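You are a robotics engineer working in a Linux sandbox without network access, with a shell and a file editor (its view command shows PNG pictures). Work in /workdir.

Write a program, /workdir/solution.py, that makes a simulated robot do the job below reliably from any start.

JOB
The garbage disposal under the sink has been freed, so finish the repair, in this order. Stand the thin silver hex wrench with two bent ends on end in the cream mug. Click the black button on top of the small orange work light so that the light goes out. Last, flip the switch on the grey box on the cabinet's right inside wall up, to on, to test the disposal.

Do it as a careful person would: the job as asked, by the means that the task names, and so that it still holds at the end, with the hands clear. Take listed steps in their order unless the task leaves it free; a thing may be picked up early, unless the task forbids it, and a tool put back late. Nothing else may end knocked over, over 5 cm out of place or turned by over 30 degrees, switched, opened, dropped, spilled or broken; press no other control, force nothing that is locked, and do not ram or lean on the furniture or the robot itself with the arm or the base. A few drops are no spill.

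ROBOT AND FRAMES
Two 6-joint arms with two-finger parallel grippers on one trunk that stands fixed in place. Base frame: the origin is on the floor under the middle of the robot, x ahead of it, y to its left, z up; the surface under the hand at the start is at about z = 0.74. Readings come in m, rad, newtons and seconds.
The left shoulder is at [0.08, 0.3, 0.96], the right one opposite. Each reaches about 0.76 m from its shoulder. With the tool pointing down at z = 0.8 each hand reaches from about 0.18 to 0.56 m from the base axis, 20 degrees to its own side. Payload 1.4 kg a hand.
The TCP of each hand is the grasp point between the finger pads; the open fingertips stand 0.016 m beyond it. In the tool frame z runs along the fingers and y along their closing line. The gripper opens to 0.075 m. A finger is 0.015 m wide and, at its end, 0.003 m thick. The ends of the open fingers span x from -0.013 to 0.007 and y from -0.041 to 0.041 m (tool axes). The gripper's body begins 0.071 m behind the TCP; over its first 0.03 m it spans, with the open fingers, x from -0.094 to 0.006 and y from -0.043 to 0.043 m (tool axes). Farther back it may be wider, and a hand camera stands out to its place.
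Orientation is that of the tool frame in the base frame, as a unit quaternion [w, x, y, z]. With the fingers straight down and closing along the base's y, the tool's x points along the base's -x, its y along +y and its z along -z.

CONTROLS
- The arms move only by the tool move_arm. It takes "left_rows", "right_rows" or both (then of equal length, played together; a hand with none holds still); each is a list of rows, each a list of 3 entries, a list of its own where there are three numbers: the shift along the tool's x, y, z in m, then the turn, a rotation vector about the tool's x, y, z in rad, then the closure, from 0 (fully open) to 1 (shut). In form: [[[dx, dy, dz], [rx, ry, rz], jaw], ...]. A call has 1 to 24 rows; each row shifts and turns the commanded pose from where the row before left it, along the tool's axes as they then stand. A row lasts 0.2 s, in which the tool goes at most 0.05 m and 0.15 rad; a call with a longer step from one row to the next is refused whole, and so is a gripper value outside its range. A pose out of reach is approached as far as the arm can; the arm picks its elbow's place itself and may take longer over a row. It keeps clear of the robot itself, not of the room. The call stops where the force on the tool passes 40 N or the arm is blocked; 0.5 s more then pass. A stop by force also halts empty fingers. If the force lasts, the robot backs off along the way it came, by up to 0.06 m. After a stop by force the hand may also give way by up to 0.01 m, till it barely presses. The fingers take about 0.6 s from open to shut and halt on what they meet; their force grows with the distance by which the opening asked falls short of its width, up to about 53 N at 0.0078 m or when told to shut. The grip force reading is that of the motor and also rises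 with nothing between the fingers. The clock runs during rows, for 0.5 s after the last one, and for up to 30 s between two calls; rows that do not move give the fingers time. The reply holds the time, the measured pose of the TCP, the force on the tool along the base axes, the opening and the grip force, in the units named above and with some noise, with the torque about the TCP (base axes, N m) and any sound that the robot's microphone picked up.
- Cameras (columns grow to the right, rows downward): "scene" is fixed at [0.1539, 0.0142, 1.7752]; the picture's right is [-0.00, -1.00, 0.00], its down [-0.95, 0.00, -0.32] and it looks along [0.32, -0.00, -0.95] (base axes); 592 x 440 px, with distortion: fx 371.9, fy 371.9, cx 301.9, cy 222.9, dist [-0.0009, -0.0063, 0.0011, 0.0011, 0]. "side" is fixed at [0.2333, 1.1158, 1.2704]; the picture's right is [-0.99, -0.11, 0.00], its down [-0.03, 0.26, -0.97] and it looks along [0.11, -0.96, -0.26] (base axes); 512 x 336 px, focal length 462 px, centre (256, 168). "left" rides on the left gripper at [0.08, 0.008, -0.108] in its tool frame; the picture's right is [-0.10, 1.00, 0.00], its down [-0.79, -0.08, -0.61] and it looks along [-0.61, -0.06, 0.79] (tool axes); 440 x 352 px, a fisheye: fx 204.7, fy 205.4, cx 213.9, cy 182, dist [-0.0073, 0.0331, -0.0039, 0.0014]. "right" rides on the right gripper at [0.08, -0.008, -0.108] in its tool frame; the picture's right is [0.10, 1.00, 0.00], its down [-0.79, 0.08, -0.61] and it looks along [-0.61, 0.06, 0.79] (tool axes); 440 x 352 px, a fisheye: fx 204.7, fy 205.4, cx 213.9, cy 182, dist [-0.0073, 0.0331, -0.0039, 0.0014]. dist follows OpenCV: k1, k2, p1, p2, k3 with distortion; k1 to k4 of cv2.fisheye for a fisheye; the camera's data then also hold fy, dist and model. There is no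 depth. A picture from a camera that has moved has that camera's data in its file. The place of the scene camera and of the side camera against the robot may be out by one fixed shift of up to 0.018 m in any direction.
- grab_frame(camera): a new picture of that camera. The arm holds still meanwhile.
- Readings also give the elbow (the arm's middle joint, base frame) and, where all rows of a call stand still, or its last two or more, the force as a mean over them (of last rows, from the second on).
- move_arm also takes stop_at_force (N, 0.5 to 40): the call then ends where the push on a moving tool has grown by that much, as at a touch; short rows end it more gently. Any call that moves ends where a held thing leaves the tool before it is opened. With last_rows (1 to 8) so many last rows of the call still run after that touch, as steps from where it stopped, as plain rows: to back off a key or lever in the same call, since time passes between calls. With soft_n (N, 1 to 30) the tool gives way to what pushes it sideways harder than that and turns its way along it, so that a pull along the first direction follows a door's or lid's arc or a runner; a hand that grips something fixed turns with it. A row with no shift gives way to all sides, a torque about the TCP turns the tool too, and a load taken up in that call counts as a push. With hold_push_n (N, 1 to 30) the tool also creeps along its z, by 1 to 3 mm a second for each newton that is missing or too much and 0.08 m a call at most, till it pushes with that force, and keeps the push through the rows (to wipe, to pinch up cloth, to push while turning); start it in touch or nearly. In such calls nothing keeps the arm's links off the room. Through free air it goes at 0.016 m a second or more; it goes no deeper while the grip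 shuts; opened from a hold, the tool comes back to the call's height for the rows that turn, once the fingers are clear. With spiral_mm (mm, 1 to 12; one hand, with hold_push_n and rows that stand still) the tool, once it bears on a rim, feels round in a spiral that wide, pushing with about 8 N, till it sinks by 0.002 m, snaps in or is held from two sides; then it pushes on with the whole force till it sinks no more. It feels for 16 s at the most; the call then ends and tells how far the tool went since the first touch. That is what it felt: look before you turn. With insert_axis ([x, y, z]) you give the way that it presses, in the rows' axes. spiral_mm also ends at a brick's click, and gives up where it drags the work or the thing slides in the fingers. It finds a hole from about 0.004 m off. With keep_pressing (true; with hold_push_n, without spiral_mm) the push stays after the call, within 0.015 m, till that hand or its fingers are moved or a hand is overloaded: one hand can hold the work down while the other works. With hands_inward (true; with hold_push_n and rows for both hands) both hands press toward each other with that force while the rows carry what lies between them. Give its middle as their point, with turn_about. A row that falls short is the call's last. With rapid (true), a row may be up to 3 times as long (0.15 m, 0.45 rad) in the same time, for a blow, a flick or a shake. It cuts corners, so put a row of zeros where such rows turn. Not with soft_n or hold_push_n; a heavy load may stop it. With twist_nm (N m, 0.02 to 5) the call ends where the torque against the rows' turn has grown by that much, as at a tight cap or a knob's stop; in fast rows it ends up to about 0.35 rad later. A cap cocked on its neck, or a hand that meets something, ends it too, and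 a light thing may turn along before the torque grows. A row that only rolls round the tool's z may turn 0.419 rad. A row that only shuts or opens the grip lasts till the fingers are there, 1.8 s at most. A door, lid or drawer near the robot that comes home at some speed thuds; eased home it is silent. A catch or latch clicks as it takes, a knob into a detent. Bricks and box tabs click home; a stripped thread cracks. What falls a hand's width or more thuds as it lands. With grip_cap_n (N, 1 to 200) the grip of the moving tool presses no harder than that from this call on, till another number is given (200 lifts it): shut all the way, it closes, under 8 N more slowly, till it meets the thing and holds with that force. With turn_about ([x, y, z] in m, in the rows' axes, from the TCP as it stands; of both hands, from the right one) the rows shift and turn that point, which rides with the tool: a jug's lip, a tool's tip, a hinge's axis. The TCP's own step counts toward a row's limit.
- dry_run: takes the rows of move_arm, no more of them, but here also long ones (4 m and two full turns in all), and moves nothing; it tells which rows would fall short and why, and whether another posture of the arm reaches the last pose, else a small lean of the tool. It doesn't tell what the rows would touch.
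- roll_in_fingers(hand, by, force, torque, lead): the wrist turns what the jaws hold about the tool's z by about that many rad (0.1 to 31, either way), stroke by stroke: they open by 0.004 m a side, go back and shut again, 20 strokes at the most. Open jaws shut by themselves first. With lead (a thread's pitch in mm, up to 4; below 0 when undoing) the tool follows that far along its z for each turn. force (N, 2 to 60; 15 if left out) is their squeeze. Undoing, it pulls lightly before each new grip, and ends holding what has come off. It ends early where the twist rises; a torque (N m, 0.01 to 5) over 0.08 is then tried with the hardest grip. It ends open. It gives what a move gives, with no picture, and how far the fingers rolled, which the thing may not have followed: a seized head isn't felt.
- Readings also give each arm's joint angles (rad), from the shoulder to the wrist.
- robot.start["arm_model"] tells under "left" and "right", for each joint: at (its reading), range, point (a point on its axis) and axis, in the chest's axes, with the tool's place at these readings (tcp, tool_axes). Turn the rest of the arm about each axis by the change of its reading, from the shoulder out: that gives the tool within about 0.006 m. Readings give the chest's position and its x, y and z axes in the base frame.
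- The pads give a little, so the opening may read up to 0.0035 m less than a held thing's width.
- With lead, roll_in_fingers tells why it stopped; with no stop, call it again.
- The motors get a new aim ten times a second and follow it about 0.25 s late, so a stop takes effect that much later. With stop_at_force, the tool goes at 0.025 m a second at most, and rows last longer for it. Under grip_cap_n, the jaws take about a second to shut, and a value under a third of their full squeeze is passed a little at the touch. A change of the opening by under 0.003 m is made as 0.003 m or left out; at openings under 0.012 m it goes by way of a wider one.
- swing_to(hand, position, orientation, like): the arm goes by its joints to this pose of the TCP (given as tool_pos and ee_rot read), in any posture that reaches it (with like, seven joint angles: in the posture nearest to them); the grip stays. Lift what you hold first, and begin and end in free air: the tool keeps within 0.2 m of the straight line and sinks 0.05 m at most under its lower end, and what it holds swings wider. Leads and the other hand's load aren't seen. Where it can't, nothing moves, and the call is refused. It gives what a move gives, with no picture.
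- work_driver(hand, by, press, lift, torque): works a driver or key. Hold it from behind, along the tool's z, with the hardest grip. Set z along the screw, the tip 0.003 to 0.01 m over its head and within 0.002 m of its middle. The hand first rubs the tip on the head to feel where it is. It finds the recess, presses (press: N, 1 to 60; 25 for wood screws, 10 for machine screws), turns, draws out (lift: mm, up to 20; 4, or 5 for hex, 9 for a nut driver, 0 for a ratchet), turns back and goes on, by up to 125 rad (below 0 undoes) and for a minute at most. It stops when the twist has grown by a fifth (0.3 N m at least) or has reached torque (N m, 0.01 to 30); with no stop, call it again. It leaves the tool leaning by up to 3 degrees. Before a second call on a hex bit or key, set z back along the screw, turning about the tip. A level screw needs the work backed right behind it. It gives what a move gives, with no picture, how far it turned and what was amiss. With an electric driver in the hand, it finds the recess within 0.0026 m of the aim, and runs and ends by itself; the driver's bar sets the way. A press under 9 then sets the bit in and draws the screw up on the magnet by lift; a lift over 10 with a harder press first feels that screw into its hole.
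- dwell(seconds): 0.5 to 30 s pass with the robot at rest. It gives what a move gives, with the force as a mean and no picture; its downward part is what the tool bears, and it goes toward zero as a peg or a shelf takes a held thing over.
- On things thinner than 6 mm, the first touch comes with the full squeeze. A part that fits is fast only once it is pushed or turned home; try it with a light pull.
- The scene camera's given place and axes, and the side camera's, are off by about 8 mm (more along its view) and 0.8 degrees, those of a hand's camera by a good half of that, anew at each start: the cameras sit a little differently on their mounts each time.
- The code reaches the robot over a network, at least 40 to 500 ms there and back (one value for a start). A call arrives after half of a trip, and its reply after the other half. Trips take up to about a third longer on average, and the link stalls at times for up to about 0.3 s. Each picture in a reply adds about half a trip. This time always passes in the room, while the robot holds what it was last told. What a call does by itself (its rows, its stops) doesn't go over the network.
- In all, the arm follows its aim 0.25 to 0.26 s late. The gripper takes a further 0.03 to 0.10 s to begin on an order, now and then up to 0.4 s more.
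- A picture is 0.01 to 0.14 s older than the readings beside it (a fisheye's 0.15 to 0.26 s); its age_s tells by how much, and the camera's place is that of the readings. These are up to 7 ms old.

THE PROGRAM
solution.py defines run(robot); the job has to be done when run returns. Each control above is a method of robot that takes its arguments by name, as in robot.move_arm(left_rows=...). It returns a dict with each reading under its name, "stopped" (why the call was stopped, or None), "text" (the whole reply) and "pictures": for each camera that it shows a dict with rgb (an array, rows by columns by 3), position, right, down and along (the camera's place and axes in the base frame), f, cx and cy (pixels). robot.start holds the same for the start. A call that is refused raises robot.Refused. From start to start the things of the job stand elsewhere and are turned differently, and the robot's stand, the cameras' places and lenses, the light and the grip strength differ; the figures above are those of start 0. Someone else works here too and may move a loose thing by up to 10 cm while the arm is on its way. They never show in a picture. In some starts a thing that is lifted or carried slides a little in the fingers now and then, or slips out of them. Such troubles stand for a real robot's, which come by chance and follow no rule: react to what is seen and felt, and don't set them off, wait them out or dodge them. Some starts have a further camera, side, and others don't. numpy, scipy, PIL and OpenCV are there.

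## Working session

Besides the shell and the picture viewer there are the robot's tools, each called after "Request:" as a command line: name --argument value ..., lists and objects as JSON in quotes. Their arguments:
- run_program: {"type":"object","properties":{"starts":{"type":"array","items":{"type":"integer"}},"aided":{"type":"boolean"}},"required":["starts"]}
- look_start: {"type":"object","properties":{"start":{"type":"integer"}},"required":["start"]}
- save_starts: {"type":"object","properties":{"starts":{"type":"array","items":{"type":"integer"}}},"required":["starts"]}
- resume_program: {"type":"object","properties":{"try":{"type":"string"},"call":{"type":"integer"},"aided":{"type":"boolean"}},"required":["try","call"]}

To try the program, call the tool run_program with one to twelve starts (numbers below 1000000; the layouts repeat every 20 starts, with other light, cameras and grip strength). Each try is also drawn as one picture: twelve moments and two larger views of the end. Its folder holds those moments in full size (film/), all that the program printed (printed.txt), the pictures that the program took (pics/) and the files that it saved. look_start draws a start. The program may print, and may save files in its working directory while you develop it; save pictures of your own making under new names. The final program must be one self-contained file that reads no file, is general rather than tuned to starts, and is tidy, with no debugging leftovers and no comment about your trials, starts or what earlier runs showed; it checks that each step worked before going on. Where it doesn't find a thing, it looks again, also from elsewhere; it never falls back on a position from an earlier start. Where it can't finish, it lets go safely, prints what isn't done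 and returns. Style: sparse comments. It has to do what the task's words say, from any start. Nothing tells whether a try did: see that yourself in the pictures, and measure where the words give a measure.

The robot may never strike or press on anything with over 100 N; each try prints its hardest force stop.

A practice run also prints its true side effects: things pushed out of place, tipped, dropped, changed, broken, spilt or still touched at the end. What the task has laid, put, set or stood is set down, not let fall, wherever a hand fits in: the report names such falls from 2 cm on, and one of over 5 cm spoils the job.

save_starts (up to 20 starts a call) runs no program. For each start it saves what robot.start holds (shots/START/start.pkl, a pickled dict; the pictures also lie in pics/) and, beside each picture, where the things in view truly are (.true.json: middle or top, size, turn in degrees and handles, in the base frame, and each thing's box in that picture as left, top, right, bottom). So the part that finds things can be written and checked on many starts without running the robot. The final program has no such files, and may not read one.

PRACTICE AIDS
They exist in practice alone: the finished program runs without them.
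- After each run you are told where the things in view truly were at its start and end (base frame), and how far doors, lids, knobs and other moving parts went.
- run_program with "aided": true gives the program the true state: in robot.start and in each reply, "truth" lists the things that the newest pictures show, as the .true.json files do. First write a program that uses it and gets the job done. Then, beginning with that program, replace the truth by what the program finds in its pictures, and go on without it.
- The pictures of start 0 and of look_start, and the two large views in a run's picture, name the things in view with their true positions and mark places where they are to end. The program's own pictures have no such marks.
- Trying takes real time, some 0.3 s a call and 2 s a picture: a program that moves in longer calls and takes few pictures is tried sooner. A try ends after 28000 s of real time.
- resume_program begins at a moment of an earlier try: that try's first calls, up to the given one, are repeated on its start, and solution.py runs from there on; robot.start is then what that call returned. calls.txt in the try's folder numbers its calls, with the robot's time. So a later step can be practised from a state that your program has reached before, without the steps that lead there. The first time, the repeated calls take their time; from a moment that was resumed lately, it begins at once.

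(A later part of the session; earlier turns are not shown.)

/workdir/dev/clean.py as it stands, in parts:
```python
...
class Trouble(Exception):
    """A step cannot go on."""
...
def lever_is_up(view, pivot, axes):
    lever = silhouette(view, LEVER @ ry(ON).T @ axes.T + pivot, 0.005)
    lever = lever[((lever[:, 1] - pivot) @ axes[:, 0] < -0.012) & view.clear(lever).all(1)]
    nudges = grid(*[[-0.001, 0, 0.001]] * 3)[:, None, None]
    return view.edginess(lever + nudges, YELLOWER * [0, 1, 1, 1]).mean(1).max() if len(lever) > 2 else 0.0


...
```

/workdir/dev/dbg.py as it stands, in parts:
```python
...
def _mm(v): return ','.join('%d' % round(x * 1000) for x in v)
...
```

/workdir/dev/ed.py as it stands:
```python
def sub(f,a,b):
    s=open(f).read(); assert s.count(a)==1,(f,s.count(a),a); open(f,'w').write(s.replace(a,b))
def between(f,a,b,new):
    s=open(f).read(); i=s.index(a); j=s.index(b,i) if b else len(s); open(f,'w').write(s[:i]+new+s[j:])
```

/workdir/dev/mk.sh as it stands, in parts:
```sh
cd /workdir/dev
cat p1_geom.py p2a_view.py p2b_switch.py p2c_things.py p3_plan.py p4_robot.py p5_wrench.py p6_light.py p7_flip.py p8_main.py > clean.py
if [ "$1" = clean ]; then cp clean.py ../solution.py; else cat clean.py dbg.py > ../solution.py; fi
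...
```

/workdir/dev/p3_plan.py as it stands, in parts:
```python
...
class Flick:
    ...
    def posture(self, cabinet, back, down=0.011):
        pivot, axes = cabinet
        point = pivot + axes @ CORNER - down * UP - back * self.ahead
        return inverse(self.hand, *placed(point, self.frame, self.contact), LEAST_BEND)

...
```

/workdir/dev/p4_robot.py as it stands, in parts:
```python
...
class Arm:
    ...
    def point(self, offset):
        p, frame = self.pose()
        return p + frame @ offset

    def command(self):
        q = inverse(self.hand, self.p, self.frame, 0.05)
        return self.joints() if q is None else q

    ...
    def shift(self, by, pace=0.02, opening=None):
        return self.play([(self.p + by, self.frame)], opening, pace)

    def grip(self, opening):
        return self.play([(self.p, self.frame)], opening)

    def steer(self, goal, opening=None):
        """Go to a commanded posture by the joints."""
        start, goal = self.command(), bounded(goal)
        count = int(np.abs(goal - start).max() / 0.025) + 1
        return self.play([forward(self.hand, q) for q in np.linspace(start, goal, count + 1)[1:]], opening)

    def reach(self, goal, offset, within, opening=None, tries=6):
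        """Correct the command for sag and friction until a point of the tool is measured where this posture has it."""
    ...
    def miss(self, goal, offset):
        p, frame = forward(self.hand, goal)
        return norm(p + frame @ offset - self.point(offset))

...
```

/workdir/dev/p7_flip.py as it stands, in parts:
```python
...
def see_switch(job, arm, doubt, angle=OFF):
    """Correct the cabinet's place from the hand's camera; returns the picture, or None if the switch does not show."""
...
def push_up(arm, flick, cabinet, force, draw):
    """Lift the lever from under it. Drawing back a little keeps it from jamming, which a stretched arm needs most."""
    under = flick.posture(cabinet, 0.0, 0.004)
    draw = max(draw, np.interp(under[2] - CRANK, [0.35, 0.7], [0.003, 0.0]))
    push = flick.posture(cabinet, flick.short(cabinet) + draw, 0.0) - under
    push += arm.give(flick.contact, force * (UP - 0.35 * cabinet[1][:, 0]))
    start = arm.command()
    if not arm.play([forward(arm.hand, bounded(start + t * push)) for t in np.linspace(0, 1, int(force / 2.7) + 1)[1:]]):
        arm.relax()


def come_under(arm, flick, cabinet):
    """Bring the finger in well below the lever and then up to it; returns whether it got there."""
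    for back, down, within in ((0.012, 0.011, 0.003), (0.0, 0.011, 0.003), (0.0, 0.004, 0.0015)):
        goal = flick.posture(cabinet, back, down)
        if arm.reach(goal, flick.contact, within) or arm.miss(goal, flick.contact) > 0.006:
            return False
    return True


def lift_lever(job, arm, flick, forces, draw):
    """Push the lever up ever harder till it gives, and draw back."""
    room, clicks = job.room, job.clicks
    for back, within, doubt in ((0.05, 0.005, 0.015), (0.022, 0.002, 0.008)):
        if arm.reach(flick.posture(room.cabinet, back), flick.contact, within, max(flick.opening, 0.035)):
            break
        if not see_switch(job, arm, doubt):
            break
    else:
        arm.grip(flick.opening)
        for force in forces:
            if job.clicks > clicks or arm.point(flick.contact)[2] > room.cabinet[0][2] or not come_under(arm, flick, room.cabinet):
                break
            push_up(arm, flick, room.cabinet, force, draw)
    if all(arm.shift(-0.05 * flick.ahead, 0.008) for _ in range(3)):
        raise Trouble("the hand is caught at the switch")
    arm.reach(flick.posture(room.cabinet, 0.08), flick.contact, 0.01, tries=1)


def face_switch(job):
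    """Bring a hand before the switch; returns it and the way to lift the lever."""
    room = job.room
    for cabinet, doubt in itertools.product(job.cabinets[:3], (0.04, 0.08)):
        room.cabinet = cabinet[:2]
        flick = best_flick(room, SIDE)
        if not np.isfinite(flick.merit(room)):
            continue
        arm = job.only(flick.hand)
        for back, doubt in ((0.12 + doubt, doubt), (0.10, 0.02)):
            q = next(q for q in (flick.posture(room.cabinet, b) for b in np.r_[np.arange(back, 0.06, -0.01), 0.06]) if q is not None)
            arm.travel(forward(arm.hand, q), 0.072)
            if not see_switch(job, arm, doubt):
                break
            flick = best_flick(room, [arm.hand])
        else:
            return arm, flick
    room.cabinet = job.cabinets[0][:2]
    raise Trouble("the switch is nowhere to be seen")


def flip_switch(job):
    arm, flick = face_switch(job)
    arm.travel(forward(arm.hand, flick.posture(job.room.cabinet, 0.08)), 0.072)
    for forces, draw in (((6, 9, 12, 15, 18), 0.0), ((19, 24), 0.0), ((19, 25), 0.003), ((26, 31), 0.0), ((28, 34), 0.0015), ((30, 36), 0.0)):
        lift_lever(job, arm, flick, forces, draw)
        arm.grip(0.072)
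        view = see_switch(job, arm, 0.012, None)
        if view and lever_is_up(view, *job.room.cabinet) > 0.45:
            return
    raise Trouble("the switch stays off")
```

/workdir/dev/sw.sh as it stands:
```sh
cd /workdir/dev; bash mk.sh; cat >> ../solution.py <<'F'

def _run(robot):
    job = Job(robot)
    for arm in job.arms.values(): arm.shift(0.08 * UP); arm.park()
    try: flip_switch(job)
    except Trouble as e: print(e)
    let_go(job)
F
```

```bash
cd /workdir/dev && cat dbg.py rep.sh swrep.sh t_push.py sh.py ed.py lib.py; ls /workdir/runs | tail -25
```

```text
import pickle, traceback
np.set_printoptions(precision=3, suppress=True, linewidth=200)
_LOG, _T, _J, _CALLS = [], {}, [], []
def _pack(x):
    if isinstance(x, View):
        d = {k: v for k, v in vars(x).items() if k not in ('log', 'slopes')}
        if 'hid' not in d: x.hid = d['hid'] = np.packbits(x.hidden > 0.5)
        d.pop('hidden'); return d
    if isinstance(x, Held): return x.state.copy()
    return x
def _truth(name):
    try:
        if name == 'find_wrench': return np.array(_T['offset hex wrench']['centre'])
        if name == 'find_mug': t = _T['mug']; return np.r_[t['centre'][:2], MUG_TOP] - 0.019 * heading(np.radians(t['yaw']))
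        if name == 'find_button': return np.array(_T['work light button']['handles'][0])
        if name == 'fit_switch': return np.array(_T['disposal switch']['pivot'])
    except KeyError: return None
def _mm(v): return ','.join('%d' % round(x * 1000) for x in v)
_OUT = open('dbg.txt', 'w')
def _say(*a): print('%5.1f' % _J[0].last['clock'] if _J else '', *a, file=_OUT, flush=True)
def _wrap(name, f):
    def g(*a, **k):
        pa = [_pack(x) for x in a]; t0 = time.time(); r = f(*a, **k); dt = time.time() - t0
        v = next(x for x in a if isinstance(x, View))
        _LOG.append(dict(name=name, args=pa, out=r, T=dict(_T), state=a[0].state.copy() if name == 'measure' else None,
                         last={k: v for k, v in _J[0].last.items() if k.startswith(('left', 'right', 'clock'))} if _J else None))
        tr = _truth(name); s = '#%d %s%s' % (len(_LOG) - 1, name, ' hand' if v.fisheye else '')
        if name == 'find_cabinet': _say(s, [(_mm(p), round(x, 2)) for p, _, x in r[:2]])
        elif isinstance(r, (tuple, list)): _say(s, '%.2f' % r[-1], 'at', _mm(r[0]), 'off', _mm(r[0] - a[1]) if v.fisheye else '', 'err ' + _mm(r[0] - tr) if tr is not None else '', ('yaw %.0f tw %d' % (np.degrees(r[1]), r[2])) if name == 'find_wrench' else '', '%.1fs' % dt)
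        elif name == 'measure': _say(s, '%.2f' % r, pa[0], '->', a[0].state, {k: _T.get('offset hex wrench', {}).get(k) for k in ('centre', 'tilt', 'foot_top_z')} if _T else '')
        else: _say(s, '%.4f' % r)
        return r
    return g
_names = {k: v[0].__name__ for k, v in THINGS.items()}
for _n in 'find_cabinet find_wrench find_mug find_button find_bowl fit_switch dimming lever_is_up'.split():
    globals()[_n] = _wrap(_n, globals()[_n])
for _n, _v in THINGS.items(): THINGS[_n] = (globals()[_names[_n]],) + _v[1:]
Held.measure = _wrap('measure', Held.measure)
def _trace(owner, name, show=None):
    f = getattr(owner, name) if owner else globals()[name]
    def g(*a, **k):
        t0 = time.time()
        try: r = f(*a, **k)
        except Trouble as e: _say('!!', name, e); raise
        _say('--', name, show(a, r) if show else '', '%.1fs' % (time.time() - t0)); return r
    setattr(owner, name, g) if owner else globals().__setitem__(name, g)
_trace(Arm, 'sink', lambda a, r: 'left %s F %s' % (_mm(a[0].point(a[2]) - a[1]), a[0].reading('wrist_force')))
_trace(Arm, 'reach', lambda a, r: '%s left %s %s' % (a[0].hand, _mm(a[0].point(a[2]) - forward(a[0].hand, a[1])[0] - forward(a[0].hand, a[1])[1] @ a[2]), r or ''))
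_trace(Arm, 'travel', lambda a, r: '%s %s %s' % (a[0].hand, _mm(a[1][0]), r or ''))
_trace(Arm, 'grip', lambda a, r: '%.3f -> %.4f' % (a[1], a[0].opening()))
_trace(Grasps, 'choose', lambda a, r: '%s end %.0f angle %.0f reach %.0f' % (r[0], np.degrees(r[1]), np.degrees(r[2]), 1000 * r[3]))
_trace(Grasps, 'resting_place', lambda a, r: '%s %.0f' % (_mm(r[0]), np.degrees(r[1].end)))
_trace(None, 'best_press', lambda a, r: '%s z %s' % (r[0], r[1][:, 2]))
_trace(None, 'best_flick', lambda a, r: '%s z %s open %.3f merit %.2f' % (r.hand, r.frame[:, 2], r.opening, r.merit(a[0])))
for _n in 'take_wrench lay_wrench hover_over_mug lower_into_mug stand_wrench press_button click_light lift_lever flip_switch'.split():
    _trace(None, _n, lambda a, r: '' if r is None or isinstance(r, Arm) else r[:, 2] if isinstance(r, np.ndarray) else r)
_trace(None, 'push_up', lambda a, r: 'force %d -> %s bend %.2f' % (a[3], _mm((a[0].point(a[1].contact) - a[2][0]) @ a[2][1] - CORNER), a[0].joints()[2] - CRANK))
_trace(None, 'come_under', lambda a, r: '%s %s' % (r, _mm((a[0].point(a[1].contact) - a[2][0]) @ a[2][1] - CORNER)))
_trace(None, 'new_in_mouth', lambda a, r: '%.3f' % r)
_call = Job.call
def _dcall(self, name, **kw):
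    _J[:] = [self]; r = _call(self, name, **kw)
    for h, arm in getattr(self, 'arms', {}).items():
        if h + '_rows' in kw:
            p, f = arm.p, arm.frame; way = []
            for d, w, _ in kw[h + '_rows']: p, f = p + f @ d, f @ turn(w); way.append((p, f))
            mp, mf = arm.pose(); _CALLS.append(dict(hand=h, clock=r['clock'], start=(arm.p, arm.frame), way=way, q=arm.joints(), F=arm.reading('wrist_force'), text=r['text']))
            if 0.03 < norm(mp - p) and not (p[2] > 1.06 and p[0] > 0.55): _say('   ASTRAY', len(way), 'rows', _mm(mp - p), '%.2f rad' % norm(rotvec(f.T @ mf)))
    for l in r['text'].split('\n'):
        if 'reach' in l or 'short' in l or 'clear' in l: _say('   SHORT', l[:200])
    tr = r.get('truth', [])
    for t in (tr.get('things', []) if isinstance(tr, dict) else tr):
        o = _T.get(t['name'])
        if o and t['name'] in ('offset hex wrench', 'mug', 'work light', 'scrap bowl') and norm(np.subtract(o['centre'], t['centre'])) > 0.012 and not (t['name'][0] == 'o' and t['centre'][2] > 0.75):
            _say('   MOVED', t['name'], _mm(np.subtract(t['centre'], o['centre'])), 'yaw', o.get('yaw'), t.get('yaw'))
        _T[t['name']] = t
    if r['stopped']: _say('   STOP', name, r['stopped'][:100])
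    for l in r['text'].split('\n'):
        if 'heard' in l: _say('   ', l[:80])
    return r
Job.call = _dcall
_run = run
def run(robot):
    t0 = time.time()
    try: _run(robot)
    except Exception: traceback.print_exc(); _say(traceback.format_exc())
    finally: pickle.dump(_LOG, open('log.pkl', 'wb')); pickle.dump(_CALLS, open('calls.pkl', 'wb')); _say('end %.0fs' % (time.time() - t0))
# rep.sh runprefix : compact report
for d in $(ls -d /workdir/runs/$1_start* | sort -V); do echo "== $(basename $d)"; grep -E "STOP|MOVED|ASTRAY|SHORT|!!|heard|dimming|lever_is|new_in|choose|resting|Trace|Error|^ *[0-9.]+ end|sink" $d/dbg.txt | sed -E 's/ [0-9.]+s$//; s/^ *[0-9.]+ +(-- )?//; s/STOP move_arm stopped in row [0-9]+ \((left|right) hand\)://; s/; the commanded.*//; s/ F \[.*//' | cut -c1-70 | tr '\n' '|'; echo; done
for d in $(ls -d /workdir/runs/$1_start* | sort -V); do echo "== $(basename $d) $(grep best_flick $d/dbg.txt | tail -1 | cut -c20-80)"; grep -E "STOP|!!|heard|lever_is|push_up|come_under|SHORT|Trace|Error" $d/dbg.txt | sed -E 's/ [0-9.]+s$//; s/^ *[0-9.]+ +(-- )?//; s/STOP move_arm stopped in row [0-9]+ \((left|right) hand\)://; s/; the commanded.*//; s/the arm was blocked.*/BL/; s/the force on the tool passed its limit at ([0-9]+).*/F\1/; s/come_under True/u/; s/push_up force/P/; s/ bend.*//; s/heard: //; s/#[0-9]+ lever_is_up hand/up/' | cut -c1-50 | tr '\n' '|'; echo; done
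from lib import *
G=globals();loadsrc(G,*ALL)
np.set_printoptions(precision=2,suppress=True,linewidth=200)
import re
run=os.path.basename(sorted(glob.glob('/workdir/runs/*_start'+sys.argv[1]))[-1]) if 'start' not in sys.argv[1] else sys.argv[1]
L=load(run);C=pickle.load(open(f'/workdir/runs/{run}/calls.pkl','rb'))
es=[e for e in L if e['name']=='fit_switch' and e['args'][3]==0.008]
t0=es[0]['last']['clock'];t1=float(sys.argv[2]) if len(sys.argv)>2 else 1e9
for c in C:
    if not t0<c['clock']<t0+t1: continue
    pv,ax,_=[e for e in es if e['last']['clock']<c['clock']][-1]['out']
    h=c['hand'];p,f=forward(h,c['q']);cp,cf=c['way'][-1];con=np.array([-0.010,0,0.007]) if abs(f[2,1])<0.7 else np.array([0,0.0405,0.008])
    at=lambda p,f:(((p+f@con-pv)@ax-CORNER)*1000).round(0)
    print('%.1f'%c['clock'],len(c['way']),'at',at(p,f),'cmd',at(cp,cf),'F',(c['F']@ax).round(0),'z',f[:,2]@ax,'bend %.2f'%(c['q'][2]-CRANK),'op',re.search(h+r'_opening: (\S+)',c['text'])[1],'STOP'*('stopped' in c['text']),'click'*('click' in c['text']))
# sh.py run:idx,idx ... [-z half] draws logged finder results
from lib import *
G=globals();loadsrc(G,*ALL);ims=[];half=None;cols=3;args=sys.argv[1:];bare=False
while args[0][0]=='-':
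    o=args.pop(0)
    if o=='-z': half=int(args.pop(0))
    if o=='-c': cols=int(args.pop(0))
    if o=='-b': bare=True
for a in args:
    run,idx=a.split(':');L=load(run if 'start' in run else os.path.basename(sorted(glob.glob('/workdir/runs/*_start'+run))[-1]))
    for i in map(int,idx.split(',')):
        e=L[i];v=views(G,e)[-1];n=e['name'];o=e['out'];sets=[];c=None
        if n=='find_wrench': sets=[(wrench_line(*o[:3]),(0,255,0))];c=o[0]
        if n=='find_mug': sets=[(mug_outline(v,o[0],np.eye(3))[0][:,1],(0,255,0))];c=o[0]
        if n=='find_button': sets=[(o[0]+ring(BUTTON_R,4),(0,255,0))];c=o[0]
        if n=='find_bowl': sets=[(o[0]+ring(BOWL_R,12),(0,255,0))];c=o[0]
        if n=='fit_switch': sets=[(switch_outline(v,o[0],o[1],e['args'][4])[0][:,1],(0,255,0))];c=o[0]
        if n=='measure':
            P=strokes(np.concatenate(Held.corners(e['state'][None])),0.015).reshape(-1,3)@v.tool[1].T+v.tool[0];sets=[(P,(0,255,0))];c=P[-8]
        if n in('rod_in_mug','lever_is_up'): c=e['args'][1]
        if n=='dimming': c=e['args'][2]
        if half:
            hh=half if v.fisheye else half//2;im=draw(v,[] if bare else sets,max(1,round(200/hh)),(v.pix(c),hh))
        else: im=draw(v,[] if bare else sets,1)
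        ims.append(label(im,'%s #%d %s %.2f'%(run,i,n,o[-1] if isinstance(o,(tuple,list)) else o)))
save('o',tile(ims,cols))
def sub(f,a,b):
    s=open(f).read(); assert s.count(a)==1,(f,s.count(a),a); open(f,'w').write(s.replace(a,b))
def between(f,a,b,new):
    s=open(f).read(); i=s.index(a); j=s.index(b,i) if b else len(s); open(f,'w').write(s[:i]+new+s[j:])
import pickle,json,sys,time,glob,os
from util import shot,cab,save,tile,truecam
from cam import Cam
def loadsrc(g,*parts):
    exec(''.join(open(f'/workdir/dev/{p}.py').read() for p in parts),g)
    g['np'].set_printoptions(precision=4,suppress=True,linewidth=200)
def load(run): return pickle.load(open(f'/workdir/runs/{run}/log.pkl','rb'))
import numpy as np,cv2
def draw(view,sets,sc=3,crop=None,g=0.7):
    im=cv2.resize(np.uint8(255*(view.rgb/255.)**g),None,fx=sc,fy=sc,interpolation=cv2.INTER_CUBIC)
    for pts,col in sets:
        for u in view.pix(np.reshape(pts,(-1,3))): cv2.circle(im,tuple(np.int32(np.clip(((u+0.5)*sc-0.5)*16,-1e6,1e6)).tolist()),12,col,-1,cv2.LINE_AA,4)
    if crop is not None:
        (x,y),h=np.int32(crop[0]),crop[1];im=np.pad(im,((h*sc,h*sc),(h*sc,h*sc),(0,0)))
        x=int(np.clip(x,0,view.rgb.shape[1]));y=int(np.clip(y,0,view.rgb.shape[0]));im=im[y*sc:(y+2*h)*sc,x*sc:(x+2*h)*sc]
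    return np.ascontiguousarray(im)
def eyeof(g,s,h):
    w,x,y,z=s[h+'_ee_rot'];F=g['Rotation'].from_quat([x,y,z,w]).as_matrix()
    e=g['HandEye'](s['pictures'][h],np.array(s[h+'_tool_pos']),F);e.value=e.learn(s['pictures'][h],0.075);return e
def rect(view,o,ex,ey,n,m,step):
    a,b=np.meshgrid((np.arange(n)-(n-1)/2)*step,(np.arange(m)-(m-1)/2)*step)
    uv=view.pix(np.array(o)+a[...,None]*np.array(ex)+b[...,None]*np.array(ey)).astype(np.float32)
    return cv2.remap(view.rgb,uv[...,0],uv[...,1],cv2.INTER_CUBIC)

def qof(r,h):
    a=r[h+'_joint angles'];s=1 if h=='left' else -1
    return np.array([-s*a[0],a[1],a[3],a[4],s*(a[5]-np.pi/2),-s*a[6]])
ALL='p1_geom p2a_view p2b_switch p2c_things p3_plan'.split()
def unview(g,d):
    v=g['View'].__new__(g['View']);v.__dict__.update(d)
    v.log=np.log(v.rgb.astype(np.float32)+12);v.blur(0.7)
    v.hidden=np.unpackbits(d['hid'])[:v.rgb[...,0].size].reshape(v.rgb.shape[:2]).astype(np.float32);return v
def views(g,e): return [unview(g,a) for a in e['args'] if isinstance(a,dict)]
def label(im,t,y=14): cv2.putText(im,t,(3,y),0,.45,(0,0,0),3);cv2.putText(im,t,(3,y),0,.45,(255,255,0),1);return im
019_start118
020_start118
021_start118
022_start118
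023_start118
024_start100
024_start101
024_start102
024_start104
024_start106
024_start107
024_start111
024_start116
024_start118
024_start130
025_start100
025_start101
025_start102
025_start104
025_start109
025_start112
025_start116
025_start117
025_start118
025_start130
```

```bash
cd /workdir/dev && export OMP_NUM_THREADS=1 OPENBLAS_NUM_THREADS=1; bash swrep.sh 025; for s in 102 112; do echo $s; python t_push.py $s 45; done
```

```text
== 025_start100  left z [ 0.89  -0.362  0.276] open 0.000 merit 1.85 0.3s
u 1,0,-5| BL|P 6 -> 0,-1,-8|u -1,-2,-8| BL|P 9 -> 0,-1,-5|u 0,1,-9| BL|P 12 -> 0,0,-4|u 0,1,-8| F43|click|P 15 -> -5,-4,18|up 0.5753|
== 025_start101  left z [0.959 0.059 0.276] open 0.000 merit 1.61 0.3s
u 1,0,-8| BL|P 6 -> 2,1,-4|u 1,1,-8| BL|click|P 9 -> -9,1,20|up 0.4637|
== 025_start102  right z [ 0.948 -0.161  0.276] open 0.000 merit 1.45 0.3s
u 1,1,-7|P 6 -> -3,1,-1|come_under False 0,1,-18|up 0.0539|u 1,0,-5| F40|click|P 19 -> -6,-2,19|up 0.6007|
== 025_start104  left z [0.893 0.398 0.208] open 0.000 merit 1.81 0.1s
u 0,1,-4| BL|P 6 -> -1,1,-8|u 1,-1,-5| BL|P 9 -> -2,-1,-10|u 0,0,-4| BL|click|P 12 -> -8,-5,16|up 0.5123|
== 025_start109  left z [0.913 0.223 0.342] open 0.000 merit 1.81 0.4s
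u -1,-1,-7|P 6 -> -3,-1,-3|u -1,-1,-4| BL|click|P 9 -> -8,-2,16|up 0.5293|
== 025_start112  left z [ 0.867 -0.362  0.342] open 0.000 merit 1.86 0.2s
u -1,0,-7| BL|P 6 -> 0,-1,-9| F40|come_under False -10,4,-1|up 0.0093|u -1,0,-8| F40|click|P 19 -> -7,-2,17|up 0.5167|
== 025_start116  right z [ 0.549 -0.809  0.208] open 0.000 merit 1.38 0.1s
u 0,0,-5|P 6 -> -5,2,1|come_under False 2,0,-17|up 0.0335|u 0,0,-4|click|P 19 -> -53,-16,182|up 0.5797|
== 025_start117  left z [ 0.87  -0.355  0.342] open 0.000 merit 1.88 0.2s
u 0,-1,-4| BL|P 6 -> 1,1,-7| F40|come_under False -12,-1,-1|up 0.0422|u -1,-1,-4| F45|click|P 19 -> -4,-4,5|up 0.5370|
== 025_start118  right z [ 0.945 -0.176  0.276] open 0.000 merit 1.31 0.3s
u 0,-1,-10|click|P 6 -> -6,-2,19|up 0.6139|
== 025_start130  right z [ 0.645 -0.713  0.276] open 0.000 merit 1.13 0.2s
u 0,0,-6|click|P 6 -> -7,0,19|up 0.5881|
102
38.9 1 at [-21.   5. -14.] cmd [-18.   3. -21.] F [-7. -3.  2.] z [ 0.93 -0.18  0.32] bend 0.67 op 0.0  
40.8 5 at [-12.   2. -11.] cmd [ -8.   1. -19.] F [-12.  -5.   0.] z [ 0.93 -0.18  0.32] bend 0.57 op 0.0  
43.4 7 at [  1.  -1. -13.] cmd [  4.  -1. -19.] F [-8. -3.  1.] z [ 0.93 -0.18  0.32] bend 0.42 op 0.0  
44.5 1 at [ 2.  1. -8.] cmd [  3.  -1. -11.] F [-1.  0.  1.] z [ 0.93 -0.18  0.32] bend 0.38 op 0.0  
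45.7 1 at [  1.   1. -12.] cmd [ 2. -1. -8.] F [-7. -3. -0.] z [ 0.93 -0.17  0.32] bend 0.40 op 0.0  
46.8 1 at [  1.  -1. -13.] cmd [ 2. -2. -4.] F [ 6.  4. -2.] z [ 0.93 -0.18  0.31] bend 0.41 op 0.0  
48.0 1 at [ 1.  1. -9.] cmd [ 1. -2.  2.] F [ 6.  3. -1.] z [ 0.93 -0.17  0.32] bend 0.41 op 0.0  
49.1 1 at [ 1. -1. -7.] cmd [ 1. -2.  5.] F [ 5.  3. -2.] z [ 0.93 -0.18  0.32] bend 0.41 op 0.0  
50.3 1 at [ 1.  1. -7.] cmd [ 0. -2.  7.] F [ 0. -0. -1.] z [ 0.93 -0.17  0.31] bend 0.40 op 0.0  
51.7 2 at [-3.  1.  3.] cmd [-23.  -2.  96.] F [ 2.  0. -8.] z [ 0.92 -0.18  0.34] bend 0.44 op 0.0  
55.0 6 at [ -8.  -0. -17.] cmd [-11.   2.  -8.] F [ 1.  0. -1.] z [ 0.93 -0.18  0.32] bend 0.55 op 0.0  
56.2 1 at [-11.   3. -16.] cmd [-13.   3.  -5.] F [-1. -1. -1.] z [ 0.93 -0.17  0.33] bend 0.57 op 0.0  
57.4 1 at [-11.   3. -15.] cmd [-13.   3.  -2.] F [ 8.  3. -3.] z [ 0.93 -0.17  0.33] bend 0.57 op 0.0  
59.8 7 at [-3.  2. -1.] cmd [-1. -1.  2.] F [-11.  -4.   0.] z [ 0.93 -0.18  0.32] bend 0.44 op 0.0  
60.9 1 at [-1.  1. -2.] cmd [ 1. -2. -4.] F [-16.  -6.   2.] z [ 0.93 -0.18  0.32] bend 0.42 op 0.0  
62.2 1 at [ 1. -1. -5.] cmd [ 2. -2. -9.] F [-15.  -7.   2.] z [ 0.93 -0.18  0.33] bend 0.39 op 0.0  
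63.3 1 at [ 0. -1. -4.] cmd [  1.  -2. -13.] F [-13.  -5.   2.] z [ 0.92 -0.18  0.34] bend 0.40 op 0.0  
64.5 1 at [ 1. -1. -8.] cmd [  2.  -1. -17.] F [-5. -1. -0.] z [ 0.93 -0.18  0.33] bend 0.40 op 0.0  
65.7 1 at [  0.   1. -18.] cmd [  1.  -0. -19.] F [-15.  -6.   2.] z [ 0.93 -0.17  0.31] bend 0.43 op 0.0  
68.3 7 at [-45.   8. -32.] cmd [-48.   9. -21.] F [12.  5. -3.] z [ 0.94 -0.17  0.3 ] bend 0.90 op 0.0  
70.8 8 at [-78.  16. -15.] cmd [-81.  15.  -5.] F [ 6.  3. -2.] z [ 0.93 -0.18  0.32] bend 1.08 op 0.0  
73.3 1 at [-77.  15. -17.] cmd [-81.  15.  -5.] F [-0.  1.  0.] z [ 0.93 -0.18  0.32] bend 1.08 op 0.0717  
77.1 8 at [-55.  12.   3.] cmd [-53.  12.  -3.] F [-7. -4. -0.] z [ 0.92 -0.18  0.35] bend 0.92 op 0.0348  
78.3 1 at [-52.  13.  -7.] cmd [-49.  12. -14.] F [-3. -1.  1.] z [ 0.92 -0.18  0.34] bend 0.90 op 0.0348  
79.4 1 at [-50.  11. -13.] cmd [-48.  11. -20.] F [-5. -1.  2.] z [ 0.93 -0.18  0.33] bend 0.90 op 0.0348  
112
34.8 1 at [-18.  11.  -9.] cmd [-17.   9. -18.] F [-6.  4.  2.] z [ 0.88 -0.38  0.3 ] bend 0.74 op 0.0  
36.2 4 at [-12.   5. -10.] cmd [-10.   3. -20.] F [-9.  5.  1.] z [ 0.88 -0.38  0.3 ] bend 0.64 op 0.0  
38.5 8 at [  0.  -1. -10.] cmd [  1.  -2. -20.] F [-9.  5.  1.] z [ 0.88 -0.38  0.29] bend 0.45 op 0.0  
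39.3 1 at [  1.  -1. -19.] cmd [  1.  -1. -15.] F [13. -7. -3.] z [ 0.88 -0.38  0.27] bend 0.46 op 0.0  
40.1 1 at [  0.  -1. -20.] cmd [ 0.  0. -6.] F [ 4. -3. -2.] z [ 0.88 -0.38  0.27] bend 0.46 op 0.0  
41.0 1 at [-0. -0. -7.] cmd [-0.  1.  4.] F [ 6. -4. -2.] z [ 0.88 -0.38  0.29] bend 0.46 op 0.0  
41.8 1 at [ 0.  1. -7.] cmd [-0.  1.  6.] F [-4.  1. -0.] z [ 0.88 -0.38  0.29] bend 0.47 op 0.0  
42.7 1 at [-1. -1. -7.] cmd [-1. -0.  7.] F [-0.  0. -1.] z [ 0.88 -0.38  0.29] bend 0.47 op 0.0  
43.5 1 at [-0. -0. -7.] cmd [-0.  1.  9.] F [ 1. -0. -1.] z [ 0.88 -0.38  0.29] bend 0.47 op 0.0  
45.5 4 at [ -1.  -1. -10.] cmd [-22.   3. 109.] F [ 4. -2. -1.] z [ 0.88 -0.38  0.27] bend 0.47 op 0.0 STOP 
48.4 7 at [-10.   4. -24.] cmd [-11.   5. -11.] F [ 8. -5. -2.] z [ 0.89 -0.38  0.27] bend 0.63 op 0.0  
49.2 1 at [-11.   4. -16.] cmd [-12.   5.  -2.] F [11. -5. -3.] z [ 0.88 -0.38  0.28] bend 0.63 op 0.0  
50.0 1 at [-11.   4. -12.] cmd [-13.   6.   1.] F [ 7. -4. -2.] z [ 0.88 -0.38  0.29] bend 0.63 op 0.0  
51.7 7 at [-10.   4.  -2.] cmd [-2.  1.  2.] F [ 1. -0. -0.] z [ 0.87 -0.37  0.32] bend 0.60 op 0.0 STOP 
54.6 7 at [-53.  22. -12.] cmd [-56.  24.   1.] F [10. -5. -3.] z [ 0.88 -0.37  0.3 ] bend 1.06 op 0.0  
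56.6 7 at [-75.  33.  -6.] cmd [-77.  34.   5.] F [ 8. -3. -3.] z [ 0.88 -0.38  0.29] bend 1.23 op 0.0  
57.9 1 at [-75.  34.  -7.] cmd [-77.  34.   5.] F [ 3. -3. -1.] z [ 0.88 -0.38  0.29] bend 1.23 op 0.0722  
61.5 10 at [-48.  22.  16.] cmd [-47.  20.   8.] F [-8.  3.  2.] z [ 0.87 -0.37  0.32] bend 1.01 op 0.035  
62.4 1 at [-47.  20.   3.] cmd [-46.  18.  -4.] F [-7.  3.  1.] z [ 0.87 -0.37  0.31] bend 1.00 op 0.035  
63.2 1 at [-45.  20.  -2.] cmd [-45.  18.  -8.] F [-7.  3.  3.] z [ 0.88 -0.37  0.3 ] bend 1.00 op 0.035  
67.4 11 at [-21.   8.  -6.] cmd [-20.   7. -14.] F [-8.  4.  1.] z [ 0.88 -0.38  0.29] bend 0.74 op 0.035  
68.3 1 at [-20.   7.  -8.] cmd [-19.   7. -16.] F [-14.   7.   3.] z [ 0.88 -0.38  0.29] bend 0.73 op 0.035  
69.2 1 at [-20.   7.  -7.] cmd [-19.   8. -16.] F [-5.  3.  1.] z [ 0.88 -0.38  0.29] bend 0.73 op 0.035  
70.0 1 at [-19.   8.  -6.] cmd [-20.   9. -17.] F [ 1. -1.  2.] z [ 0.88 -0.38  0.3 ] bend 0.73 op 0.035  
70.9 1 at [-19.   8.  -8.] cmd [-20.   9. -18.] F [ 3. -2.  1.] z [ 0.88 -0.38  0.29] bend 0.74 op 0.035  
72.9 1 at [-20.   8.  -7.] cmd [-20.   9. -18.] F [ 1. -0.  1.] z [ 0.88 -0.38  0.3 ] bend 0.74 op 0.0  
74.5 5 at [-14.   5. -14.] cmd [-12.   6. -21.] F [-8.  4.  2.] z [ 0.88 -0.38  0.29] bend 0.66 op 0.0  
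75.4 1 at [-12.   5. -10.] cmd [-11.   6. -19.] F [-10.   4.   2.] z [ 0.88 -0.38  0.29] bend 0.64 op 0.0  
77.6 8 at [ -1.   0. -11.] cmd [  1.   1. -20.] F [-17.   9.   2.] z [ 0.88 -0.38  0.3 ] bend 0.47 op 0.0  
```

```bash
cd /workdir/dev && cat p1_geom.py
```

```text
"""Stand the hex wrench in the mug, click the work light off, flip the disposal switch on."""
import itertools
import re
import time
from collections import namedtuple
from functools import partial

import cv2
import numpy as np
from scipy import ndimage
from scipy.optimize import least_squares, minimize
from scipy.spatial.transform import Rotation

TABLE = 0.74
UP = np.array([0.0, 0.0, 1.0])
SIDE = {"left": 1.0, "right": -1.0}

# Sizes of the things, in metres.
SHAFT, LEG, ROD = 0.111, 0.028, 0.003
MUG_R, MUG_TOP, MUG_FLOOR = 0.0372, TABLE + 0.095, TABLE + 0.008
BUTTON_R, BUTTON_TOP = 0.0065, TABLE + 0.087
BOWL_R, BOWL_TOP = 0.074, TABLE + 0.067
CLUTTER_TOP, SWITCH_Z = TABLE + 0.03, TABLE + 0.30

# Points of the hand in the tool frame.
TIP = np.array([0.002, 0.0, 0.016])
PINCH = np.array([0.002, 0.0, 0.013])


class Trouble(Exception):
    """A step cannot go on."""


class Lost(Trouble):
    """A thing is not where it was; the step can begin again."""


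def rx(a):
    c, s = np.cos(a), np.sin(a)
    return np.array([[1, 0, 0], [0, c, -s], [0, s, c]])


def ry(a):
    c, s = np.cos(a), np.sin(a)
    return np.array([[c, 0, s], [0, 1, 0], [-s, 0, c]])


def rz(a):
    c, s = np.cos(a), np.sin(a)
    return np.array([[c, -s, 0], [s, c, 0], [0, 0, 1]])


def turn(vector):
    return cv2.Rodrigues(np.asarray(vector, float))[0]


def rotvec(matrix):
    return Rotation.from_matrix(matrix).as_rotvec()


def norm(v):
    return np.linalg.norm(v, axis=-1)


def wrap(a):
    return (a + np.pi) % (2 * np.pi) - np.pi


def heading(a):
    return np.array([np.cos(a), np.sin(a), 0.0])


def tool_frame(yaw, tilt, roll=0.0):
    """Fingers swung up from straight down by tilt toward yaw; the camera is then underneath."""
    return rz(yaw) @ ry(np.pi - tilt) @ rz(roll)


def lifted(pose, by):
    return pose[0] + by * UP, pose[1]


def drawn_back(pose, height):
    """The pose so much higher, back along the fingers."""
    return pose[0] + height * pose[1][:, 2] / pose[1][2, 2], pose[1]


def placed(point, frame, offset):
    """The TCP pose that puts a point of the tool at a point of the room."""
    return point - frame @ offset, frame


# ---------------------------------------------------------------- kinematics

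Q_LOW = np.array([-2.0, -1.535, 0.245, -1.535, -1.535, -2.059])
Q_HIGH = np.array([2.0, 2.059, 3.054, 1.535, 1.535, 2.059])
UPPER, FORE, CRANK, NECK = 0.264, np.hypot(0.245, 0.06), np.arctan2(0.06, 0.245), 0.074
WRIST = np.array([-0.044, 0.0, -0.1663])
FLANGE = ry(np.pi / 2)
STIFFNESS = np.array([80.0, 80.0, 80.0, 10.0, 10.0, 10.0])


def root(hand):
    return np.array([0.06, 0.3 * SIDE[hand], 0.96])


def chain(hand, q):
    """Origins and frames of shoulder, elbow, wrist pitch, wrist centre and tool."""
    swing = rz(q[0])
    shoulder = root(hand) + 0.02 * swing[:, 0]
    upper = swing @ ry(q[1])
    elbow = shoulder + UPPER * upper[:, 2]
    fore = swing @ ry(q[1] + q[2] - np.pi / 2)
    pitch = elbow + fore @ [0.245, 0, 0.06]
    neck = fore @ ry(q[3])
    wrist = pitch + NECK * neck[:, 0]
    tool = neck @ rz(q[4]) @ rx(q[5]) @ FLANGE
    return (shoulder, upper), (elbow, fore), (pitch, neck), (wrist, neck), (wrist - tool @ WRIST, tool)


def forward(hand, q):
    return chain(hand, q)[-1]


def inverse(hand, p, frame, least_bend=None):
    """Joint angles for a TCP pose, or None; with least_bend the arm stops short of a pose that is too far."""
    w = p + frame @ WRIST - root(hand)
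    swing = np.arctan2(w[1], w[0])
    m = rz(-swing) @ frame @ FLANGE.T
    yaw, pitch = np.arcsin(np.clip(m[1, 0], -1, 1)), np.arctan2(-m[2, 0], m[0, 0])
    rest = (ry(pitch) @ rz(yaw)).T @ m
    r, z = np.hypot(w[0], w[1]) - 0.02 - NECK * np.cos(pitch), w[2] + NECK * np.sin(pitch)
    c = (r * r + z * z - UPPER ** 2 - FORE ** 2) / (2 * UPPER * FORE)
    if least_bend is not None:
        c = min(c, np.cos(least_bend))
    if abs(c) > 1:
        return None
    bend = np.arccos(c)
    lift = np.arctan2(r, z) - np.arctan2(FORE * np.sin(bend), UPPER + FORE * np.cos(bend))
    q = np.array([swing, lift, bend + CRANK, wrap(pitch - lift - bend - CRANK + np.pi / 2), yaw,
                  np.arctan2(rest[2, 1], rest[1, 1])])
    return q if slack(q) >= 0 else None


def slack(q):
    return min((q - Q_LOW).min(), (Q_HIGH - q).min())


def jacobian(hand, q, offset):
    def at(v):
        p, frame = forward(hand, v)
        return p + frame @ offset
    return np.array([(at(q + d) - at(q - d)) / 2e-4 for d in np.eye(6) * 1e-4]).T


# ---------------------------------------------------------------- collision model

FINGER_BALLS = np.array([[-0.006, 0.004, -0.016, 0.011], [-0.012, 0.006, -0.042, 0.017],
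                         [-0.046, 0.003, -0.051, 0.014], [-0.084, 0.003, -0.058, 0.011]])
HAND_BALLS = np.array([[x, y, -0.088, 0.019] for x in (-0.012, -0.044, -0.076) for y in (-0.026, 0.026)]
                      + [[-0.044, 0, -0.12, 0.036], [-0.044, 0, -0.166, 0.036], [0.015, 0, -0.12, 0.01],
                         [0.04, 0, -0.12, 0.01], [0.062, 0, -0.12, 0.01], [0.089, 0, -0.12, 0.021]])
LINK_BALLS = (np.array([[0, 0, z, 0.042] for z in (0.0, 0.07, 0.14, 0.2, 0.264)]),
              np.array([[x, 0, 0.06, 0.038] for x in (0.04, 0.09, 0.14, 0.19)]),
              np.array([[0, 0, 0, 0.044]]), np.array([[0, 0, 0.066, 0.042]]))
ARM_BALL_COUNT, CAMERA_BALL = 9, 22
TIP_BALLS, NECK_BALLS = [-8, -4], [-7, -3]

# The cabinet about the switch's pivot (x inward, y left, z up): low and high corners of boxes.
CABINET = np.array([[[-0.082, -0.075, -0.3], [-0.06, -0.024, 0.32]],
                    [[-0.06, -0.075, -0.3], [0.5, -0.036, 0.32]],
                    [[-0.126, -0.29, -0.3], [-0.09, -0.062, 0.32]],
                    [[-0.142, -0.53, -0.3], [-0.09, -0.29, 0.32]],
                    [[-0.11, -0.075, 0.29], [0.5, 0.86, 0.5]],
                    [[-0.13, 0.78, -0.3], [0.5, 1.3, 0.32]],
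                    [[0.12, -0.075, -0.3], [0.5, 0.86, 0.32]],
                    [[-0.003, -0.036, -0.058], [0.12, 0.036, 0.058]]])
TRUNK = np.array([[[-0.1, -0.42, 0.79], [0.172, 0.42, 0.874]], [[-0.07, -0.04, 0.86], [0.03, 0.04, 1.9]]])


def balls(hand, q, opening=0.075, load=None):
    """Spheres (x, y, z, r) that cover the arm, the hand and what it holds."""
    fingers = [np.c_[FINGER_BALLS[:, 0], s * (FINGER_BALLS[:, 1] + opening / 2), FINGER_BALLS[:, 2:]] for s in (-1, 1)]
    tool = np.vstack([HAND_BALLS] + ([] if load is None else [load.balls()]) + fingers)
    return np.vstack([np.c_[b[:, :3] @ frame.T + p, b[:, 3]]
                      for b, (p, frame) in zip(LINK_BALLS + (tool,), chain(hand, q))])


def box_distance(points, boxes):
    d = np.maximum(boxes[None, :, 0] - points[:, None], points[:, None] - boxes[None, :, 1])
    return (norm(np.maximum(d, 0)) + np.minimum(d.max(2), 0)).min(1)


def slab_distance(across, above):
    return np.hypot(np.maximum(across, 0), np.maximum(above, 0)) + np.minimum(np.maximum(across, above), 0)


class Room:
    """What the arms must keep off."""
    MIDDLE, RADIUS, STEP = np.array([0.42, 0.0, TABLE]), 0.6, 0.004

    def __init__(self):
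        self.cabinet = None
        self.posts = {}
        self.arms = {}
        self.bare = np.zeros((2 * round(self.RADIUS / self.STEP) + 1,) * 2)

    def bareness(self, points):
        """How far the table is known to be bare round these points."""
        cell = np.rint((points[..., :2] - self.MIDDLE[:2] + self.RADIUS) / self.STEP).astype(int).clip(0, len(self.bare) - 1)
        return self.bare[cell[..., 1], cell[..., 0]]

    def nudge(self, by):
        """Shift what the scene camera showed to where a hand's camera has it."""
        self.posts = {name: (top + by * [1, 1, 0], radius) for name, (top, radius) in self.posts.items()}
        self.bare = shifted(self.bare, *(-by[:2] / self.STEP))

    def over_clutter(self, spheres):
        return (slab_distance(self.bareness(spheres[:, :3]), spheres[:, 2] - CLUTTER_TOP) - spheres[:, 3]).min()

    def gaps(self, hand, spheres, skip=(), floor=TABLE):
        p = spheres[:, :3]
        pivot, axes = self.cabinet
        d = np.minimum(p[:, 2] - floor, box_distance((p - pivot) @ axes, CABINET))
        for name, (top, radius) in self.posts.items():
            if name not in skip:
                d = np.minimum(d, slab_distance(norm(p[:, :2] - top[:2]) - radius, p[:, 2] - top[2]))
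        for name, other in self.arms.items():
            if name != hand:
                d = np.minimum(d, (norm(p[:, None] - other[None, :, :3]) - other[None, :, 3]).min(1))
        trunk, own = box_distance(p, TRUNK), np.vstack([spheres[:4], np.r_[root(hand) - 0.06 * UP, 0.05]])
        trunk[CAMERA_BALL] += 0.01
        body = np.minimum(trunk, (norm(p[:, None] - own[None, :, :3]) - own[None, :, 3]).min(1))
        body[:ARM_BALL_COUNT] = np.inf
        return np.minimum(d, body) - spheres[:, 3]


def between(hand, a, b, straight):
    """Postures from a to b, by the joints or with the TCP on a straight line."""
    pa, pb = forward(hand, a)[0], forward(hand, b)[0]
    count = int(max(np.abs(b - a).max() / 0.05, norm(pb - pa) / 0.015)) + 2
    path = [a + t * (b - a) for t in np.linspace(0, 1, count)]
    if straight:
        path = [a] + [inverse(hand, pa + t * (pb - pa), forward(hand, q)[1])
                      for t, q in zip(np.linspace(0, 1, count)[1:-1], path[1:-1])] + [b]
        if any(q is None for q in path) or np.abs(np.diff(path, axis=0)).max() > 0.2:
            return None
    return path


def find_path(room, hand, start, goal, opening, load):
    """Postures from start to goal that keep off the room and above the things on the table; None if there are none."""
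    def gaps(q):
        return room.gaps(hand, balls(hand, q, opening, load), floor=TABLE + 0.06)

    def leg(a, b, need):
        for straight in (True, False):
            path = between(hand, a, b, straight)
            if path and all((gaps(q) >= need).all() for q in path[1:-1]):
                return path
        return None

    rng = np.random.default_rng(0)
    for margin in (0.04, 0.025, 0.012):
        need = np.minimum(margin, np.minimum(gaps(start), gaps(goal)) - 0.003)
        path = leg(start, goal, need)
        if path:
            return path
        for spread in np.linspace(0.1, 0.9, 150):
            via = (start + goal) / 2 + spread * rng.normal(size=6) * [0.6, 0.8, 0.8, 1, 0.5, 0.5]
            via = np.clip(via, Q_LOW + 0.15, Q_HIGH - 0.2)
            first = gaps(via).min() > margin and leg(start, via, need)
            second = first and leg(via, goal, need)
            if second:
                return first + second[1:]
    return None
```

```bash
cd /workdir/dev && python - <<'E'
from ed import *
between('p7_flip.py','def come_under','def face_switch','''def come_under(arm, flick, cabinet):
    """Bring the finger in well below the lever; returns the command that holds it there, or None."""
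    for back in (0.012, 0.0):
        goal = flick.posture(cabinet, back)
        if arm.reach(goal, flick.contact, 0.003, tries=3) or arm.miss(goal, flick.contact) > 0.008:
            return None
    return arm.command()


def lift_lever(job, arm, flick, pushes):
    """Push the lever up, each time harder, till it gives, and draw back."""
    room, clicks, below = job.room, job.clicks, None
    for back, within, doubt in ((0.05, 0.005, 0.015), (0.022, 0.002, 0.008)):
        if arm.reach(flick.posture(room.cabinet, back), flick.contact, within, max(flick.opening, 0.035)):
            break
        if not see_switch(job, arm, doubt):
            break
    else:
        arm.grip(flick.opening)
        below = come_under(arm, flick, room.cabinet)
    for push in pushes if below is not None else ():
        push_up(arm, flick, room.cabinet, *push)
        if job.clicks > clicks or arm.point(flick.contact)[2] > room.cabinet[0][2] or arm.steer(below):
            break
    if all(arm.shift(-0.05 * flick.ahead, 0.008) for _ in range(3)):
        raise Trouble("the hand is caught at the switch")
    arm.reach(flick.posture(room.cabinet, 0.08), flick.contact, 0.01, tries=1)


''')
sub('p7_flip.py','''    under = flick.posture(cabinet, 0.0, 0.004)
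''','''    under = flick.posture(cabinet, 0.0, 0.004)
    arm.reach(under, flick.contact, 0.002, tries=4)
''')
between('p7_flip.py','    for forces, draw in',None,'''    pushes = itertools.cycle(zip(range(7, 38, 3), [0.0] * 6 + [0.003, 0.0, 0.0015, 0.0, 0.0]))
    for _ in range(6):
        lift_lever(job, arm, flick, itertools.islice(pushes, 5))
        arm.grip(0.072)
        view = see_switch(job, arm, 0.012, None)
        if view and lever_is_up(view, *job.room.cabinet) > 0.3:
            return
    raise Trouble("the switch stays off")
''')
sub('dbg.py',"'%s %s' % (r, _mm((a[0].point(a[1].contact)","'%s %s' % (r is not None, _mm((a[0].point(a[1].contact)")
E
bash sw.sh
```

```text
1660 clean.py
```

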